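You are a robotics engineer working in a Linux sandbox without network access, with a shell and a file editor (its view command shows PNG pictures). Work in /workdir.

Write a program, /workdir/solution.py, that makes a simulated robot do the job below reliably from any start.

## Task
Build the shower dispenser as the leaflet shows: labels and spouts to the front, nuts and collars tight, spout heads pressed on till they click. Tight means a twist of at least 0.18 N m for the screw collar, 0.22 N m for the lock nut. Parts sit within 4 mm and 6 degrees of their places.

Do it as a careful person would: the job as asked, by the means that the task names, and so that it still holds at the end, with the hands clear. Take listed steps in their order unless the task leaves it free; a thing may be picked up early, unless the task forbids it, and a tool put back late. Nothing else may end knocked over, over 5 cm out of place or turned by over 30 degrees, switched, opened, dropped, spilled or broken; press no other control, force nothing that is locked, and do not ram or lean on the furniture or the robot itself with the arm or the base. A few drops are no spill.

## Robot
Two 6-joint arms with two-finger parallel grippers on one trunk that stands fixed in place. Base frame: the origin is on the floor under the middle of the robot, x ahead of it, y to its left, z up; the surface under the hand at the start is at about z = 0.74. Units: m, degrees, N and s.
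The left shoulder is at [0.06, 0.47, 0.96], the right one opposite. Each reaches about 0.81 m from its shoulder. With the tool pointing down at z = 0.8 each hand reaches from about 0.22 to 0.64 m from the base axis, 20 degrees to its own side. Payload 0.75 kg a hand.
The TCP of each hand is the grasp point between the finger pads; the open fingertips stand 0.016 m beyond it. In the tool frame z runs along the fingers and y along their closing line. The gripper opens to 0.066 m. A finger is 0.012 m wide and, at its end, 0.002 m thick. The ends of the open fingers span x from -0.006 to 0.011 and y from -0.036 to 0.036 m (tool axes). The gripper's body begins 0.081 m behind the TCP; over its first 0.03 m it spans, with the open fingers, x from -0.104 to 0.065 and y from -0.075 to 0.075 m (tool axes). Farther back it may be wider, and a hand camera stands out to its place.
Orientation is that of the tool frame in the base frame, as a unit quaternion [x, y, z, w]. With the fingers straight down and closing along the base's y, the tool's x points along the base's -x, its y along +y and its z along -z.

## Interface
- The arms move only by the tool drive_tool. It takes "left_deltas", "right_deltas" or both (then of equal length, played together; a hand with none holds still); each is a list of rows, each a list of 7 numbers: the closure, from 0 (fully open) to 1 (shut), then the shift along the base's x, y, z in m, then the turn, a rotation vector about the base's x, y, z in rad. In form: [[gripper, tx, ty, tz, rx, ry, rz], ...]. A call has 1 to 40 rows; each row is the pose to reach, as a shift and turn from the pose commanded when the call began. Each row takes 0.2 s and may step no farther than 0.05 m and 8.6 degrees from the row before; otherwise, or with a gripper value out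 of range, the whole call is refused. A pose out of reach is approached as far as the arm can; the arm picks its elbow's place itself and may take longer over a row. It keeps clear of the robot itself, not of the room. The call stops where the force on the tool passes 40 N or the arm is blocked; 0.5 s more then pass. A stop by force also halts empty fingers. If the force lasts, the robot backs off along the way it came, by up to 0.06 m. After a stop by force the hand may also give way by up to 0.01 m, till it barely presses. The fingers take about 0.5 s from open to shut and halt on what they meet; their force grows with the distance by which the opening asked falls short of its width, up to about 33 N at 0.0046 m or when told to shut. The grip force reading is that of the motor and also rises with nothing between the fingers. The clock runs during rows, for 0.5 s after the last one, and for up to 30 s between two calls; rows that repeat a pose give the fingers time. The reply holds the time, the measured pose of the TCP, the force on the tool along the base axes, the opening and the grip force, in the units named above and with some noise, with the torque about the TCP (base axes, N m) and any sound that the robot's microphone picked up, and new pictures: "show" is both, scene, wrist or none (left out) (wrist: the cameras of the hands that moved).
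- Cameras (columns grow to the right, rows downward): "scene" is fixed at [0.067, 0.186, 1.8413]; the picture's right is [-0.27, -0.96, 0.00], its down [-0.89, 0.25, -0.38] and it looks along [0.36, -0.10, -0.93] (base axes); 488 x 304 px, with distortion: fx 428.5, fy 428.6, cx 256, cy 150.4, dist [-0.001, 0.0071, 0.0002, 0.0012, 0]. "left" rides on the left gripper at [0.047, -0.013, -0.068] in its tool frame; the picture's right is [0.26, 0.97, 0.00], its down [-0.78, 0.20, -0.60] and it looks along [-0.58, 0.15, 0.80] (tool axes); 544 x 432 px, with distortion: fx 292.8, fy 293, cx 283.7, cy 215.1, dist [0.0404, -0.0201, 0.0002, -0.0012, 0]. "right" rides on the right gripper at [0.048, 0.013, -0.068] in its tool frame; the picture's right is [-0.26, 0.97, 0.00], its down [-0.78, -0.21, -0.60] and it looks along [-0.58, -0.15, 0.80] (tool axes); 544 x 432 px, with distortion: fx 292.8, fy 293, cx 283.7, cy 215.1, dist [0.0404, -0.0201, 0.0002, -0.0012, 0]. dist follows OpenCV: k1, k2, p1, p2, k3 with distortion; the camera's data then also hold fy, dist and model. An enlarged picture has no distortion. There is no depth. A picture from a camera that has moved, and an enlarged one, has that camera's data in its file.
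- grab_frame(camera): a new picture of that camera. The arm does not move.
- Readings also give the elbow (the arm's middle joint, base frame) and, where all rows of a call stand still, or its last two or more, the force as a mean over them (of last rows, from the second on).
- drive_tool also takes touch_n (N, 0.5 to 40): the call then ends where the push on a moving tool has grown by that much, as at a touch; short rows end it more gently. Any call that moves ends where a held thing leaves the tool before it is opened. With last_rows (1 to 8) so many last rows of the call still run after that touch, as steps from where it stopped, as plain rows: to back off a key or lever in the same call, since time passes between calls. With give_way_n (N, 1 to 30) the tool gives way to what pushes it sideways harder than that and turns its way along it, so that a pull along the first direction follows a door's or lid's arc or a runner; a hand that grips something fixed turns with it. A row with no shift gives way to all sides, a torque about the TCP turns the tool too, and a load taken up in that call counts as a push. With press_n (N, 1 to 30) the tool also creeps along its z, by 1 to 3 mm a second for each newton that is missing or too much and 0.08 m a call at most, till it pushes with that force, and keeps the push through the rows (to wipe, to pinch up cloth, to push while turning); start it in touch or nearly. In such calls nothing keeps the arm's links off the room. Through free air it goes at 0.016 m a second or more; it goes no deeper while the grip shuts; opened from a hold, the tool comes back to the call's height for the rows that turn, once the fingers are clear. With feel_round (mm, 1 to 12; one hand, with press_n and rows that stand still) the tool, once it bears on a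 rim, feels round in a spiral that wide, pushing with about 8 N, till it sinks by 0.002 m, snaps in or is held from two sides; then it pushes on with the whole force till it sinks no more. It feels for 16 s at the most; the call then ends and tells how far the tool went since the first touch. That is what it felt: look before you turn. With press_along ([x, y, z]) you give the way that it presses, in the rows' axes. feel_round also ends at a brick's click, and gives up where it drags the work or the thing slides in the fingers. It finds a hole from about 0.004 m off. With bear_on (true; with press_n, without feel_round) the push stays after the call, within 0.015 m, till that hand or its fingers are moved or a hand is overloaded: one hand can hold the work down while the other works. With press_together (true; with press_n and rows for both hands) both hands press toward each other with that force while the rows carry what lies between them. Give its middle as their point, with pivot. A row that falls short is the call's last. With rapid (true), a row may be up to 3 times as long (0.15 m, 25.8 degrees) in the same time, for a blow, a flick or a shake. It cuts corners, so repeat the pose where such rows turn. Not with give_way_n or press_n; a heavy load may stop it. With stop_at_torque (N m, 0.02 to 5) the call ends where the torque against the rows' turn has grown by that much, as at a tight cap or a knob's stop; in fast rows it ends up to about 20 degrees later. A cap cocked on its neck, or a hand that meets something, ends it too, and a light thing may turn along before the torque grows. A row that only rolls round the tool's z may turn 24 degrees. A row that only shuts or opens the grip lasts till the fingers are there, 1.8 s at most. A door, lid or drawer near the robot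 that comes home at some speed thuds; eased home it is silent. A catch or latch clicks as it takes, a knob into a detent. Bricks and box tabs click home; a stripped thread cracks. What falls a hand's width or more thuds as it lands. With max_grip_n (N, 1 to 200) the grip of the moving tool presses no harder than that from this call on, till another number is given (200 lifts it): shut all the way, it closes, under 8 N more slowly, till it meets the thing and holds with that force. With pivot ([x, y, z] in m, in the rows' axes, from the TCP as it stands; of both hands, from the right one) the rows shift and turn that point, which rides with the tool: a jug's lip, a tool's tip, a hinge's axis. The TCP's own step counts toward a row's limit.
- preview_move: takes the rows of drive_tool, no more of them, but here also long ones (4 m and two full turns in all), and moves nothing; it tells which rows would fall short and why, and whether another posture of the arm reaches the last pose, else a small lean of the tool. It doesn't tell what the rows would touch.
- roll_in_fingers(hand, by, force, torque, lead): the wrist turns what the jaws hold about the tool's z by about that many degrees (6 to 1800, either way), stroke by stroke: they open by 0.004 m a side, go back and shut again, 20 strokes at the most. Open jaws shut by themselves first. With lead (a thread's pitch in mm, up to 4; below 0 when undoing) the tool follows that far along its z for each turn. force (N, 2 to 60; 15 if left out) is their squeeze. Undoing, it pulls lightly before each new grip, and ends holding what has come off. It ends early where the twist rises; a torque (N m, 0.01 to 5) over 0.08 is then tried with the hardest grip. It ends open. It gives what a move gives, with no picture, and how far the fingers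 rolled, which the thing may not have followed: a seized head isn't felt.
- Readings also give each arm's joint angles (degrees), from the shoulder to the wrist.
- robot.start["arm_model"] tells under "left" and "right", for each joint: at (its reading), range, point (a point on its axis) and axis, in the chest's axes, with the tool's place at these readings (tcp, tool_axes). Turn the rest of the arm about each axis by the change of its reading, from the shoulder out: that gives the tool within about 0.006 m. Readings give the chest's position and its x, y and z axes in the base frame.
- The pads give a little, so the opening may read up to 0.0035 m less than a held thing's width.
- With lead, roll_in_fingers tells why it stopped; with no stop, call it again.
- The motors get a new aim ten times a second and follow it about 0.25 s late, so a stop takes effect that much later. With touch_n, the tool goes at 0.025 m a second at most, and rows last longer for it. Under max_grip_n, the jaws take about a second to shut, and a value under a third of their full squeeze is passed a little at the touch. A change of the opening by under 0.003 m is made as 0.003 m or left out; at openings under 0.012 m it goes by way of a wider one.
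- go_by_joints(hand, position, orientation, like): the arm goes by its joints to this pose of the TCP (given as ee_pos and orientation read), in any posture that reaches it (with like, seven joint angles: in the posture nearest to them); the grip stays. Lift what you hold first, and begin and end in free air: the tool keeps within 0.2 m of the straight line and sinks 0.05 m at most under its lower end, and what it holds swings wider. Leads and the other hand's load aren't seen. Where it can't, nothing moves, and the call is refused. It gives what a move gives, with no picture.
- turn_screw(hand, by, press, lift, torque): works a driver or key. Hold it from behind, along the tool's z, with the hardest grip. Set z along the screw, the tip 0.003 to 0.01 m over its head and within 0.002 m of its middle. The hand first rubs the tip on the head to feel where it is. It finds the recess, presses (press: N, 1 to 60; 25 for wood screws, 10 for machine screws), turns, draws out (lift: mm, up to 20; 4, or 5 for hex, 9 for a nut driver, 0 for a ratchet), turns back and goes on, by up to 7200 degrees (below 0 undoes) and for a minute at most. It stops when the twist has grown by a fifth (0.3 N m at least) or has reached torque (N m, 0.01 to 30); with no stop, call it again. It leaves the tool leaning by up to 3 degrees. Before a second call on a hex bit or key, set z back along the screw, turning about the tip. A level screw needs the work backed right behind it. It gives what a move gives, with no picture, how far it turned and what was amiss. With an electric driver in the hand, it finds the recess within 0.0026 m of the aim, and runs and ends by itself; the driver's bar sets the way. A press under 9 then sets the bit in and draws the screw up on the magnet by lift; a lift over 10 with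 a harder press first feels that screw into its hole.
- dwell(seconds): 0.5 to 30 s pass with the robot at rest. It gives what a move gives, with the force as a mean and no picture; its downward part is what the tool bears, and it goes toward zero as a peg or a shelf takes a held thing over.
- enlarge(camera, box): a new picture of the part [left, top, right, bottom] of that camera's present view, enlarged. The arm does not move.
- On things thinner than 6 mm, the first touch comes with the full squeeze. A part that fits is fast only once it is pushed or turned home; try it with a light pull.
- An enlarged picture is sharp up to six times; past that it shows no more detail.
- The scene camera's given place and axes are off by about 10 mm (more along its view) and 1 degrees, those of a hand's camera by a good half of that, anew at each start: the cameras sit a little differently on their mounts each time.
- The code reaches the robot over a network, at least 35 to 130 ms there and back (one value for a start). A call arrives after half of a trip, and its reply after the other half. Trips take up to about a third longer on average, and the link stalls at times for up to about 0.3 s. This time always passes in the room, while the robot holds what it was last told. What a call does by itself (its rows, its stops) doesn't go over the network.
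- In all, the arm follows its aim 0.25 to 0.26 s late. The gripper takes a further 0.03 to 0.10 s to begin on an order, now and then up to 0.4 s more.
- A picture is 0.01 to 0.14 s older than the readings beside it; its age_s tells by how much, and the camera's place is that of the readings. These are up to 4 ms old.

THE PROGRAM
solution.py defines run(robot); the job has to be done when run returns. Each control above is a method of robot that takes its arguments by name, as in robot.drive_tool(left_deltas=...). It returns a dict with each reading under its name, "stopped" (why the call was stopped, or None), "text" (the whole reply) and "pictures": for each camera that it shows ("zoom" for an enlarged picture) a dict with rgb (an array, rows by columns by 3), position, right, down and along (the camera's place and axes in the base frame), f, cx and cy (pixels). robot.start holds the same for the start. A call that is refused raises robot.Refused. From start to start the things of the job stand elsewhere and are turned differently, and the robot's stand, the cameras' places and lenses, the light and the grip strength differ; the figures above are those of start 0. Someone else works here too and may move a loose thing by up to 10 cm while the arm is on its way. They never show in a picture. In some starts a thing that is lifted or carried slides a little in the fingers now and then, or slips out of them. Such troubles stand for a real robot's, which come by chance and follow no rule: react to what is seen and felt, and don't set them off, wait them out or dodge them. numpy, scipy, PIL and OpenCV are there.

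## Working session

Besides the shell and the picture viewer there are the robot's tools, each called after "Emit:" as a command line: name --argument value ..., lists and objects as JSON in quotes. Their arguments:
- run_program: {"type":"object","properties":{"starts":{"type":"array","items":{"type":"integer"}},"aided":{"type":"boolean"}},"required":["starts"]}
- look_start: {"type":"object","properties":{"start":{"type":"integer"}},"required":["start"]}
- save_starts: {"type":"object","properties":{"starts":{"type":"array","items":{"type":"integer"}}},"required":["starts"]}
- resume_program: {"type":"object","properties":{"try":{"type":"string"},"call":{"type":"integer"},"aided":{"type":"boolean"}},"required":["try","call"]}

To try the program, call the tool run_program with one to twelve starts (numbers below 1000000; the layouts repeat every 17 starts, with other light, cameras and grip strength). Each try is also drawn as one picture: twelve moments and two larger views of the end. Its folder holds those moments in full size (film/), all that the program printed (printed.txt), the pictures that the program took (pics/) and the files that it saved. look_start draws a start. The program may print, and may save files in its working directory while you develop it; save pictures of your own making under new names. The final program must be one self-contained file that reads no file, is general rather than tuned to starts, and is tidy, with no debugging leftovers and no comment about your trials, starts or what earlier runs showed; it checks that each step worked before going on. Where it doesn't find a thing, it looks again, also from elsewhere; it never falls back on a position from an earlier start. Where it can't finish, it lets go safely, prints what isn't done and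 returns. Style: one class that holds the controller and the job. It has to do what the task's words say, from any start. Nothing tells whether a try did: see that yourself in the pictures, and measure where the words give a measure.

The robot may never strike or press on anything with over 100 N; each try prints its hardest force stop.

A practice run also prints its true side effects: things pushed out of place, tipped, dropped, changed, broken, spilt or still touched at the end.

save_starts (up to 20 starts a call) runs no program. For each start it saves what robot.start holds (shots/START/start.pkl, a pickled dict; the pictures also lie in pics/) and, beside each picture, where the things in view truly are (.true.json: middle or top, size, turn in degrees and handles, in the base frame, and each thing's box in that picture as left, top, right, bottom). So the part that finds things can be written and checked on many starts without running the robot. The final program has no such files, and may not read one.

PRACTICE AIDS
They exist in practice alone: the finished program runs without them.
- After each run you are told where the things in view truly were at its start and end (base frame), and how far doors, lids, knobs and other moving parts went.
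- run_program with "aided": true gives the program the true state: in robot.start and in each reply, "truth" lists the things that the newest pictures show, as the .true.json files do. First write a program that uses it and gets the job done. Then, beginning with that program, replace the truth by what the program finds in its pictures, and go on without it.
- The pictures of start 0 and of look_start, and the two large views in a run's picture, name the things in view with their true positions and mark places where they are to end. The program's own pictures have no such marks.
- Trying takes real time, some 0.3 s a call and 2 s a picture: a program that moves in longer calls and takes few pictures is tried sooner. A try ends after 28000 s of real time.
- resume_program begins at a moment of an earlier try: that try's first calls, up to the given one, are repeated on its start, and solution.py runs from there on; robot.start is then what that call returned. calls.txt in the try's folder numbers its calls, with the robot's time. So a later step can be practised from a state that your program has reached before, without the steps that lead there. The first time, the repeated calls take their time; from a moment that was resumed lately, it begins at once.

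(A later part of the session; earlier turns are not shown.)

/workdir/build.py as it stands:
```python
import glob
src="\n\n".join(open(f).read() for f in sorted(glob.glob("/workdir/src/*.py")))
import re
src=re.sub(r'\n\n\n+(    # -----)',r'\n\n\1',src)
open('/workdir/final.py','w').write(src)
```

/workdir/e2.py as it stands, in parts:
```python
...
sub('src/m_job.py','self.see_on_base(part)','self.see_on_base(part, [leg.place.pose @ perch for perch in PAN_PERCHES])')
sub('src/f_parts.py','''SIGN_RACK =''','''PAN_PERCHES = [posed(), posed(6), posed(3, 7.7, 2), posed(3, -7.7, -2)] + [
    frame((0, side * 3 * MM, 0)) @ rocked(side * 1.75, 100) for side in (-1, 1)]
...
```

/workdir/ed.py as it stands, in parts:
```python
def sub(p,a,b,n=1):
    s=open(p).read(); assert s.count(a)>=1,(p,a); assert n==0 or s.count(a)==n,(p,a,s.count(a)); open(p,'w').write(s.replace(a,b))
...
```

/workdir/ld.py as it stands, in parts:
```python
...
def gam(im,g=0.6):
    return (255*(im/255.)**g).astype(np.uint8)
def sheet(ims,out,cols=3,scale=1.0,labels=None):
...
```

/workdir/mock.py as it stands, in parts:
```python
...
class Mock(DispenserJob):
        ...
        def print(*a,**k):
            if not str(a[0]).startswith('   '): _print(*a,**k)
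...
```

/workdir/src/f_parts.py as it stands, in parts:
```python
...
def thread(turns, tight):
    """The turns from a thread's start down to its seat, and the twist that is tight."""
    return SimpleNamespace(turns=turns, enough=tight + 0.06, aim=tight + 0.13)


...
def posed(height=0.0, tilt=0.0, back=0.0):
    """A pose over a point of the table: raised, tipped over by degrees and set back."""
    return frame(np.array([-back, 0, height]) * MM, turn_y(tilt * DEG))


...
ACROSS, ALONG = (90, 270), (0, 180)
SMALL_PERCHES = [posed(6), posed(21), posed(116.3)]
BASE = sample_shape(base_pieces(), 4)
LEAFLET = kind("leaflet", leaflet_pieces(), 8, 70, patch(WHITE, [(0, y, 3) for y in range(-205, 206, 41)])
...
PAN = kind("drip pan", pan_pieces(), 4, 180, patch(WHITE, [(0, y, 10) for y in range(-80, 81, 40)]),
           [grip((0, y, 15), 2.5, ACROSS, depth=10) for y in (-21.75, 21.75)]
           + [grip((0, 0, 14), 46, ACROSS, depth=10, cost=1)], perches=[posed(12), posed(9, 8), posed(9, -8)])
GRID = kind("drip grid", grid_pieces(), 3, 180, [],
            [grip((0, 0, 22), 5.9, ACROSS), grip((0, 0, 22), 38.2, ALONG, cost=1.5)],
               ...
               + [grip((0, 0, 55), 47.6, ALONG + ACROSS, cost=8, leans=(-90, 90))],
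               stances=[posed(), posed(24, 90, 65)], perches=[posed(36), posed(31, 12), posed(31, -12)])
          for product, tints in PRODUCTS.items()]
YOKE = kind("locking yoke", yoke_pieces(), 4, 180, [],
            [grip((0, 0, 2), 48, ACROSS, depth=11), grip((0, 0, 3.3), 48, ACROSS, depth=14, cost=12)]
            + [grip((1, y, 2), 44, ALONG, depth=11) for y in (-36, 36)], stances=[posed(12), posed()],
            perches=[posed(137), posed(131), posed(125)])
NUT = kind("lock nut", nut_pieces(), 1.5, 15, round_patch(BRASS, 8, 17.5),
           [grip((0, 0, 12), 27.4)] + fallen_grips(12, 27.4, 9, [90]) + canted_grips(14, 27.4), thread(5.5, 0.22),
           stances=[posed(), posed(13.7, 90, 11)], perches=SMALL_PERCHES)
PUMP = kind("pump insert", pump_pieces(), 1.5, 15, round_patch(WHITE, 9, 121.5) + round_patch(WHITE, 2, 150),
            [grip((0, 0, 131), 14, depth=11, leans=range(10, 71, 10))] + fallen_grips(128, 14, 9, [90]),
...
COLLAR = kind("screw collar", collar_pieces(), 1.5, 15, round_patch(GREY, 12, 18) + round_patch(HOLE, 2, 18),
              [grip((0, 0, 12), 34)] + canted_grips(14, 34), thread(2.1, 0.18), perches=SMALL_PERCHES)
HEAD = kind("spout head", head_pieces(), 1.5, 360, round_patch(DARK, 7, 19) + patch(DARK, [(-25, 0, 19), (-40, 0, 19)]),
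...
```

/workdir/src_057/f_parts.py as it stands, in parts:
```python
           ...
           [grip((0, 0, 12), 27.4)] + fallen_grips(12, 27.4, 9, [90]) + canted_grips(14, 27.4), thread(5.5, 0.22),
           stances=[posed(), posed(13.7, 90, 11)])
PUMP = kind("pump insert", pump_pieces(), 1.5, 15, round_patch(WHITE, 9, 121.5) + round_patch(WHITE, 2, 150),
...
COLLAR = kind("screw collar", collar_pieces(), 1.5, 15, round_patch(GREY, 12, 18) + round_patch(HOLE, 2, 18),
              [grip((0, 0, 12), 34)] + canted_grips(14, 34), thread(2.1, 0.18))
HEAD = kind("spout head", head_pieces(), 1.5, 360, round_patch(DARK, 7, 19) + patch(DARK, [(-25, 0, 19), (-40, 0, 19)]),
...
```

```bash
cd /workdir && cp final_057.py solution.py && python - <<'E'
from ed import *
p='src/f_parts.py'
sub(p,''', depth=10,
              perches=[posed(24.5, 90, 17), posed(38.4, 90, 17)])''',''', depth=10)''')
sub(p,''', perches=[posed(36), posed(31, 12), posed(31, -12)])''',''')''')
sub(p,'''posed(13.7, 90, 11)], perches=SMALL_PERCHES)''','''posed(13.7, 90, 11)])''')
sub(p,'''thread(2.1, 0.18), perches=SMALL_PERCHES)''','''thread(2.1, 0.18))''')
sub(p,''']),
            perches=SMALL_PERCHES)''',''']))''')
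sub(p,'''SMALL_PERCHES = [posed(6), posed(21), posed(116.3)]
''','')
E
python build.py; awk 'length>120' final.py; diff final_057.py final.py; python -c "
import final; print(len(final.PAN.perches), len(final.YOKE.perches), final.NUT.perches)"; grep MARK runs/059_start7/log.txt | awk 'NR%4==1' | cut -c1-70; grep MARK runs/059_start0/log.txt | tail -n 2;  grep -E "DROPPED|LOST|SKIPPED" runs/059_start7/log.txt | tail -n 10 | cut -c1-170
```

```text
675c675
< def kind(name, pieces, spacing, period, patches, grips=(), screwed=None, stances=None, depth=0):
---
> def kind(name, pieces, spacing, period, patches, grips=(), screwed=None, stances=None, depth=0, perches=()):
678c678,679
<     It is laid out in the first of its stances, standing in its rack by a depth; a fall leaves it in any of them.
---
>     It is laid out in the first of its stances, standing in its rack by a depth. A fall leaves it in any of them, or
>     on top of the dispenser in about one of its perches.
681c682
<                            thread=screwed, stances=stances or [posed()], depth=depth * MM)
---
>                            thread=screwed, stances=stances or [posed()], depth=depth * MM, perches=perches)
696c697
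<            + [grip((0, 0, 14), 46, ACROSS, depth=10, cost=1)])
---
>            + [grip((0, 0, 14), 46, ACROSS, depth=10, cost=1)], perches=[posed(12), posed(9, 8), posed(9, -8)])
698c699,700
<             [grip((0, 0, 22), 5.9, ACROSS), grip((0, 0, 22), 38.2, ALONG, cost=1.5)])
---
>             [grip((0, 0, 22), 5.9, ACROSS), grip((0, 0, 22), 38.2, ALONG, cost=1.5)],
>             perches=[posed(24), posed(17), posed(17, 22), posed(17, -22)])
712c714,715
<             + [grip((1, y, 2), 44, ALONG, depth=11) for y in (-36, 36)], stances=[posed(12), posed()])
---
>             + [grip((1, y, 2), 44, ALONG, depth=11) for y in (-36, 36)], stances=[posed(12), posed()],
>             perches=[posed(137), posed(131), posed(125)])
1910,1911c1913,1914
<     def candidates(self, part, views, grid, stances, places):
<         """The likeliest poses of a part, on the table or in one of some places, each fitted to its best pictures."""
---
>     def candidates(self, part, views, grid, stances, places, perches):
>         """The likeliest poses of a part, on the table, in a place or on a perch, each fitted to its best pictures."""
1914c1917
<         def fit_from(score, pose, place):
---
>         def fit_from(score, pose, place, tilts=(0.01 * DEG, 0.01 * DEG)):
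1916c1919
<             spread = [2 * MM, 2 * MM + 0.05 * part.shape.high[1], 0.7 * MM + place.rise / 2, 0.01 * DEG, 0.01 * DEG,
---
>             spread = [2 * MM, 2 * MM + 0.05 * part.shape.high[1], 0.7 * MM + place.rise / 2, *tilts,
1929a1933,1937
>         for perch in perches:
>             over_base = level_grid(apply(self.base, np.array([-0.04, 0, 0]))[:2], (0.1, 0.17), CELL)
>             for score, pose in likely_poses(views, others, over_base, part.sort, perch, 2):
>                 place = berth(frame(pose[:3, 3], (pose @ inverse(perch))[:3, :3]), HOVER, 3 * MM)
>                 fits.append(fit_from(score, pose, place, 2 * MM / (0.01 + part.shape.high[1::-1])))
1932c1940
<     def find(self, part, views, grid, stances, places=()):
---
>     def find(self, part, views, grid, stances, places=(), perches=()):
1936c1944
<             fits = self.candidates(part, views, grid, stances, places)
---
>             fits = self.candidates(part, views, grid, stances, places, perches if attempt else ())
2122c2130
<         """Look for a part about where it last was: in one of these places or on the table."""
---
>         """Look for a part about where it last was: in one of these places, on the table or on the dispenser."""
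2131c2139,2141
<         self.find(part, views, level_grid(last[:2], (0.16, 0.16), CELL), part.sort.stances, places)
---
>         over_base = distances(BASE, apply(inverse(self.base), np.array([[*last[:2], TABLE]])))[0] < 0.02
>         self.find(part, views, level_grid(last[:2], (0.16, 0.16), CELL), part.sort.stances, places,
>                   part.sort.perches if over_base else ())
3 3 ()
== MARK c00 123 real 247 cpu 72 sim 254
== MARK c04 228 real 487 cpu 98 sim 493
== MARK c08 376 real 835 cpu 208 sim 870
== MARK c12 476 real 971 cpu 227 sim 1055
== MARK c16 555 real 1335 cpu 448 sim 1294
== MARK c20 646 real 1547 cpu 537 sim 1510
== MARK c24 831 real 2115 cpu 677 sim 2179
== MARK c28 993 real 2627 cpu 896 sim 2705
== MARK c32 1117 real 2886 cpu 932 sim 3017
== MARK c36 1265 real 3200 cpu 952 sim 3360
== MARK c40 1387 real 3452 cpu 1007 sim 3698
== MARK c44 1436 real 3545 cpu 1018 sim 3840
== MARK c48 1548 real 3709 cpu 1040 sim 4044
== MARK c52 1607 real 3826 cpu 1058 sim 4153
== MARK c56 1748 real 4085 cpu 1076 sim 4418
== MARK c60 1894 real 4341 cpu 1104 sim 4692
== MARK c06 294 real 541 cpu 97 sim 558
== MARK c07 312 real 562 cpu 100 sim 584
LOST lock nut [490.01 -16.   740.  ] []
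SKIPPED lock nut the lock nut was not found
LOST pump insert [490.01 -16.   740.  ] [([0.488, -0.021, 0.835], -79.0, 0), ([0.488, 0.052, 0.835], -90.0, 0), ([0.595, -0.354, 0.824], -135.0, 0)]
SKIPPED pump insert the pump insert was not found
DROPPED screw collar [5.47 2.28 0.  ] -1.6
DROPPED spout head [-1.79 -6.09  0.  ] -1.5
LOST spout head [490.01 -16.   740.  ] [([0.455, -0.209, 0.751], 73.0, 0), ([0.332, 0.014, 0.75], -76.0, 83)]
SKIPPED spout head the spout head was not found
DROPPED spout head [-7.03 -4.27  0.  ] 2.2
SKIPPED spout head the tries at this step are used up
```

```bash
cd /workdir; for d in runs/0[45]*; do n=$(wc -l < $d/calls.txt 2>/dev/null); [ "${n:-0}" -gt 850 ] || continue; f=$(ls -tr $d/pics/*.png 2>/dev/null | head -1); a=$(stat -c %Y $d/solution.py); b=$(stat -c %Y $d/film.png); c=$(stat -c %Y $f 2>/dev/null || echo $a); echo "$(basename $d) calls $n min $(( (b-a)/60 )) $(( (b-c)/60 ))"; done | awk '{split($1,p,"_"); k=p[1]; n[k]++; s[k]=s[k] " " $3 ":" $5 "/" $6} END{for(k in n) print k, n[k], s[k]}' | sort | cut -c1-200; grep -n -B3 -A6 "pump insert is not where" runs/059_start7/log.txt | cut -c1-170 | head -30
```

```text
040 1  958:-29971091/0
042 1  1296:-29971142/0
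043 8  1308:-29971191/0 997:-29971191/0 971:-29971191/0 1111:-29971191/0 1055:-29971191/0 1113:-29971191/0 1504:-29971191/0 1427:-29971191/0
044 11  1056:-29971268/0 1180:-29971268/0 1150:-29971268/0 1053:-29971268/0 1155:-29971268/0 2019:-29971268/0 1140:-29971267/0 1177:-29971267/0 1368:-29971268/0 1045:-29971268/0 1347:-29971267/0
045 6  1004:-29971388/0 1045:-29971388/0 1080:-29971388/0 971:-29971388/0 972:-29971389/0 1976:-29971389/0
046 2  962:-29971438/0 1130:-29971438/0
047 3  866:-29971472/0 855:-29971472/0 1142:-29971473/0
048 12  1044:-29971526/0 1088:-29971528/0 1123:-29971527/0 963:-29971527/0 1002:-29971528/0 1113:-29971527/0 945:-29971526/0 1088:-29971528/0 1398:-29971526/0 991:-29971527/0 966:-29971528/0 1141:-299
050 12  983:-29971636/0 924:-29971636/0 1051:-29971635/0 1015:-29971635/0 1081:-29971636/0 1066:-29971636/0 1046:-29971635/0 1132:-29971636/0 1036:-29971635/0 1131:-29971636/0 1172:-29971636/0 1081:-2
054 11  996:-29971768/0 951:-29971765/0 1106:-29971769/0 984:-29971769/0 1022:-29971765/0 989:-29971768/0 1015:-29971768/0 996:-29971769/0 1006:-29971765/0 1050:-29971768/0 992:-29971769/0
057 11  925:-29971854/0 995:-29971854/0 999:-29971855/0 1072:-29971855/0 971:-29971854/0 1049:-29971854/0 1004:-29971854/0 1223:-29971854/0 966:-29971855/0 1340:-29971854/0 1116:-29971854/0
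059 1  2006:-29971932/0
677-CARRY pump insert r g14 lean40 az90>45 c2.7 span  to [-0.  72.  18.4]
678-   fingers {'right': (30, 0.0301, 0.2)}
679-  fit#116 pump insert rest FAILED true-est [21.1 11.7  0.3] yaw -7 tilt 0
680:Starting over: the pump insert is not where it was.
681-   fingers {'right': (22, 0.0221, 0.1)}
682-   826 glide z216.3 miss [-0.38  2.05 -0.55] rot [ 0.21 -0.11  0.29] Fz -5.2 
683-   827 glide z246.2 miss [0.17 0.62 1.34] rot [-0.05 -0.12  0.14] Fz -4.0 
684- cand pump insert ['0.18/0.56', '0.00/0.20', '0.00/0.19', '0.00/0.19', '0.00/0.12', '0.00/0.13', '0.00/0.15'] [ 631.22 -296.72  745.66] -7 0
685-FOUND pump insert [ 138.07 -354.29  -12.74   -0.     -0.     -8.14] tilt 0 depth 0.11900000000000001 true-est [-6.2 -5.3  2.3] yaw -1 tilt 0
686-== MARK c24 831 real 2115 cpu 677 sim 2179
--
720-CARRY pump insert r g14 lean30 az90>45 c1.8 span  to [ 0.   0.  18.4]
721-   fingers {'right': (30, 0.0304, 0.0)}
722-  fit#122 pump insert rest FAILED true-est [  6.4 -46.    1.5] yaw 7 tilt 0
723:Starting over: the pump insert is not where it was.
724-   fingers {'right': (22, 0.0224, 0.0)}
725-   866 glide z220.9 miss [-0.64  1.27  2.69] rot [ 0.15 -0.37  0.32] Fz -5.1 
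726-   867 glide z258.3 miss [-0.29  0.18  1.11] rot [ 0.04 -0.18  0.05] Fz -5.2 
727- cand pump insert ['0.00/0.16', '0.00/0.27', '0.00/0.19', '0.00/0.19', '0.00/0.11', '0.00/0.27', '0.00/0.25'] [ 588.06 -306.3   746.46] -7 0
728- cand pump insert ['0.00/0.19', '0.00/0.19', '0.00/0.17', '0.00/0.19', '0.00/0.17', '0.00/0.11', '0.00/0.20'] [ 587.89 -309.46  746.52] -8 0
729- cand pump insert ['0.00/0.19', '0.00/0.19', '0.00/0.17', '0.00/0.19', '0.00/0.11', '0.00/0.16', '0.00/0.27'] [ 587.89 -309.46  746.52] -8 0
--
780-CARRY pump insert r g14 lean20 az105>45 c1.3 span  to [ -0.  -72.   18.4]
781-   fingers {'right': (30, 0.0294, 0.0)}
782-  fit#128 pump insert rest FAILED true-est [33.3 71.7  2.3] yaw -7 tilt 0
783:Starting over: the pump insert is not where it was.
784-   fingers {'right': (22, 0.0218, 0.0)}
785-   943 glide z232.7 miss [-1.54  0.46 -3.16] rot [0.19 0.44 0.03] Fz -3.6 
786-   944 glide z267.0 miss [-0.85  1.67  0.78] rot [ 0.31 -0.09  0.1 ] Fz -5.6 
787- cand pump insert ['0.00/0.07', '0.00/0.17', '0.00/0.12', '0.00/0.09', '0.00/0.14', '0.00/0.16', '0.00/0.12'] [ 560.78 -428.15  745.57] -8 0
```

```bash
cd /workdir && mv src src_perch && cp -r src_057 src && python build.py && cmp final.py final_057.py && cmp solution.py runs/057_start311/solution.py && echo identical && grep -n -i "stop" runs/057_start316/calls.txt | head -5; python - <<'E'
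import glob,numpy as np
from PIL import Image
from ld import *
fs=[f'/workdir/runs/057_start323/pics/{n}.png' for n in ('146_left','150_left','154_left','165_right')]
fs+=sorted(glob.glob('/workdir/runs/057_start324/pics/*.png'))[-3:]+sorted(glob.glob('/workdir/runs/057_start324/film/*.png'))[-2:-1]
sheet([gam(np.array(Image.open(f).convert('RGB')),0.7) for f in fs],'/workdir/last_check.png',4,0.8,[f.split('runs/')[-1] for f in fs])
E
```

```text
identical
```

View /workdir/last_check.png

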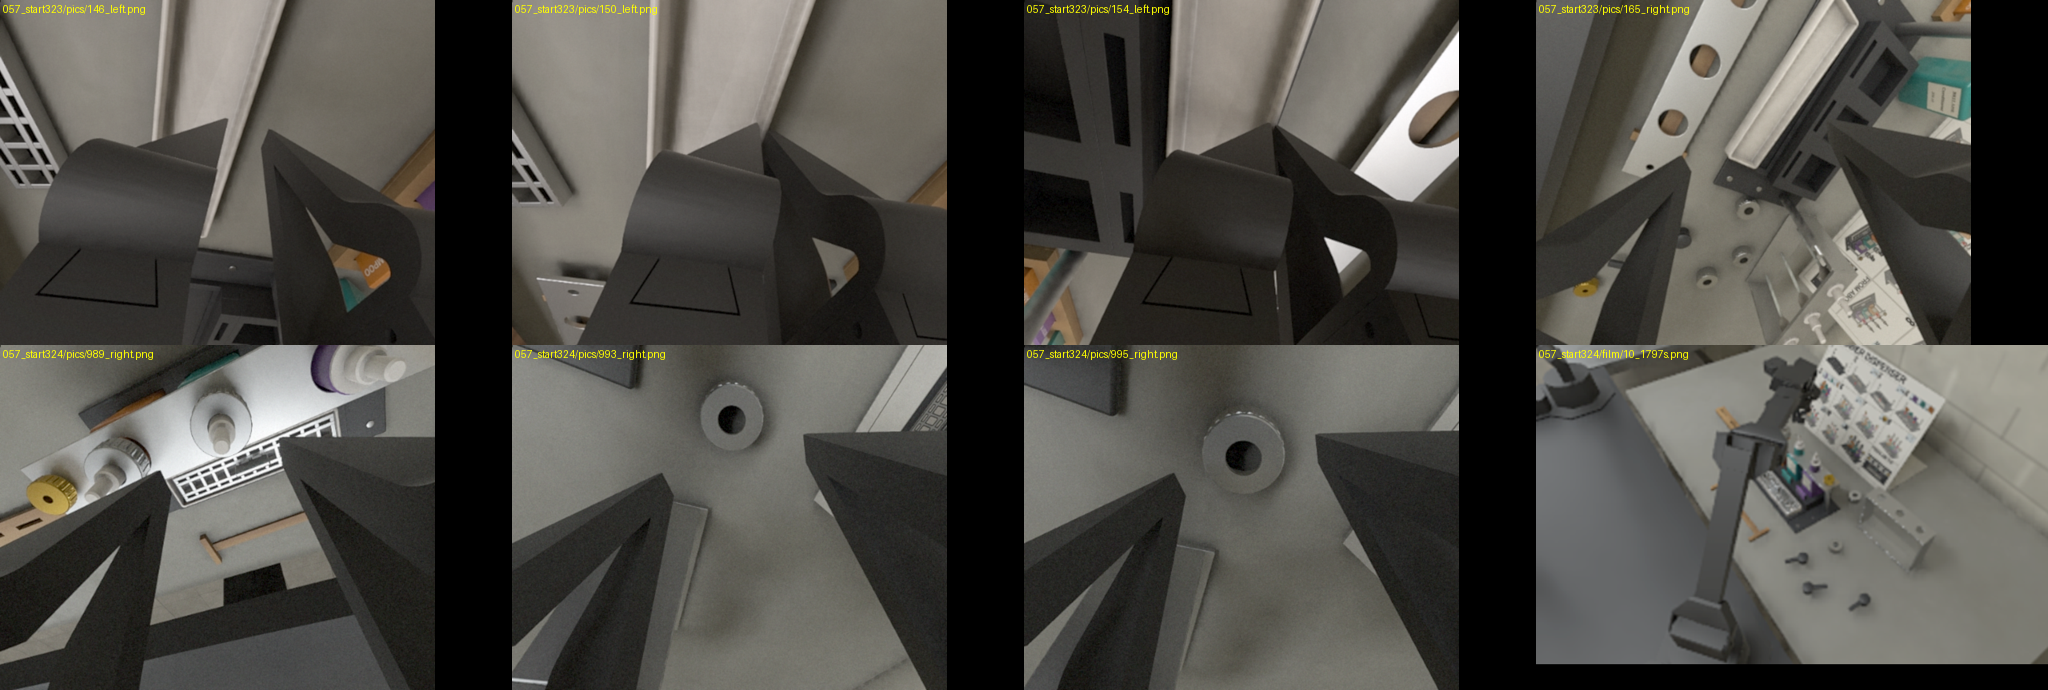

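View /workdir/runs/057_start324/film.png

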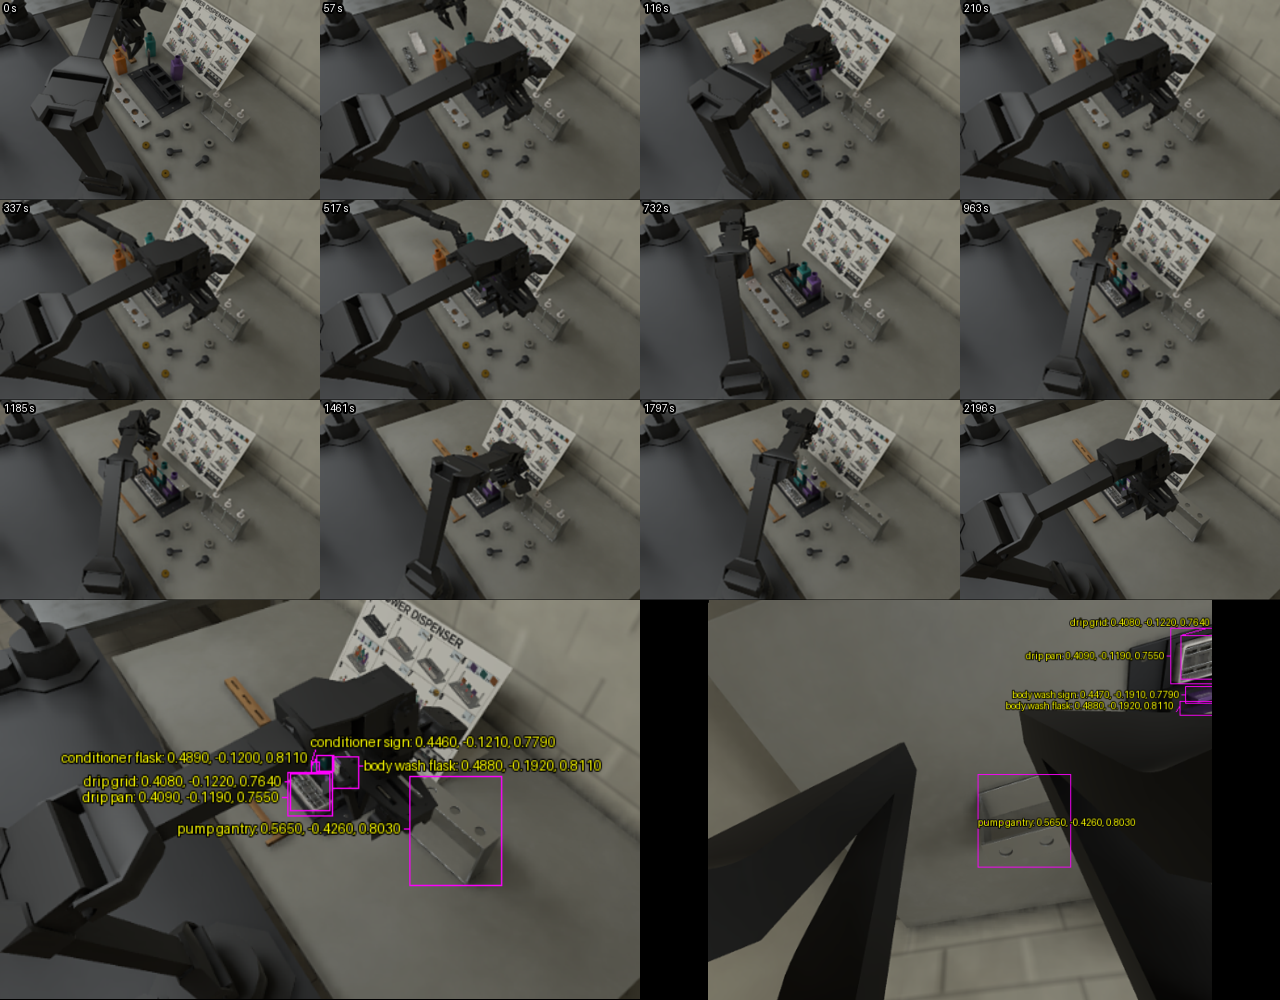

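```bash
cd /workdir && python - <<'E'
import glob,numpy as np
from PIL import Image
from ld import *
fs=sorted(glob.glob('/workdir/runs/057_start324/pics/*.png'),key=lambda f:int(f.split('/')[-1].split('_')[0]))[-4:]
sheet([gam(np.array(Image.open(f).convert('RGB')),0.7) for f in fs],'/workdir/last_check2.png',4,0.85,[f.split('runs/')[-1] for f in fs])
E
cmp solution.py final_057.py && echo same
```

```text
same
```

View /workdir/last_check2.png

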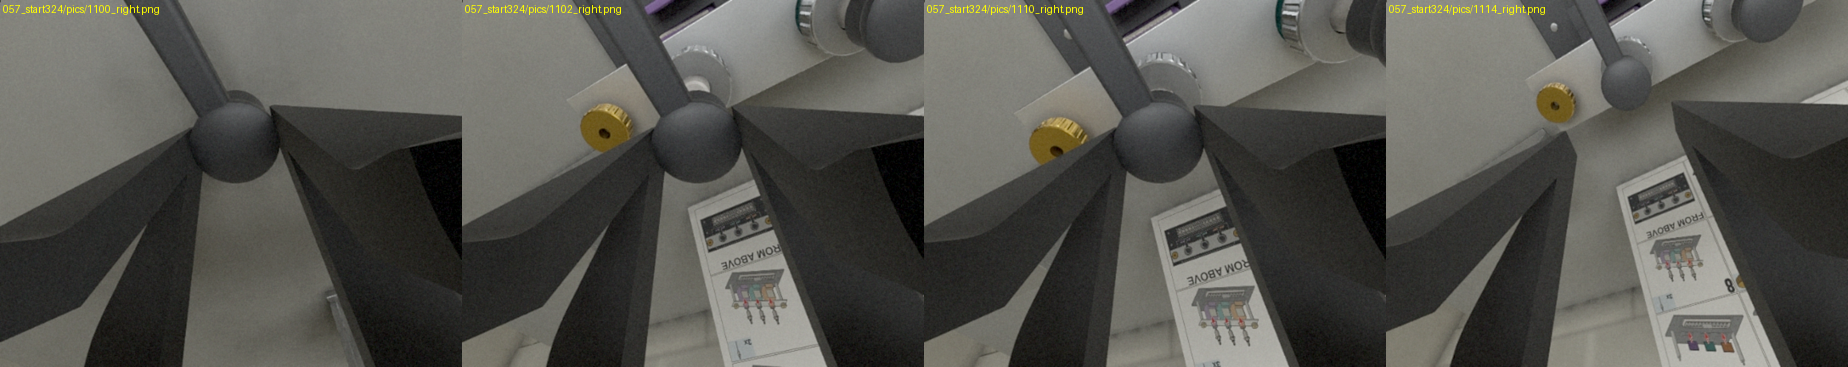

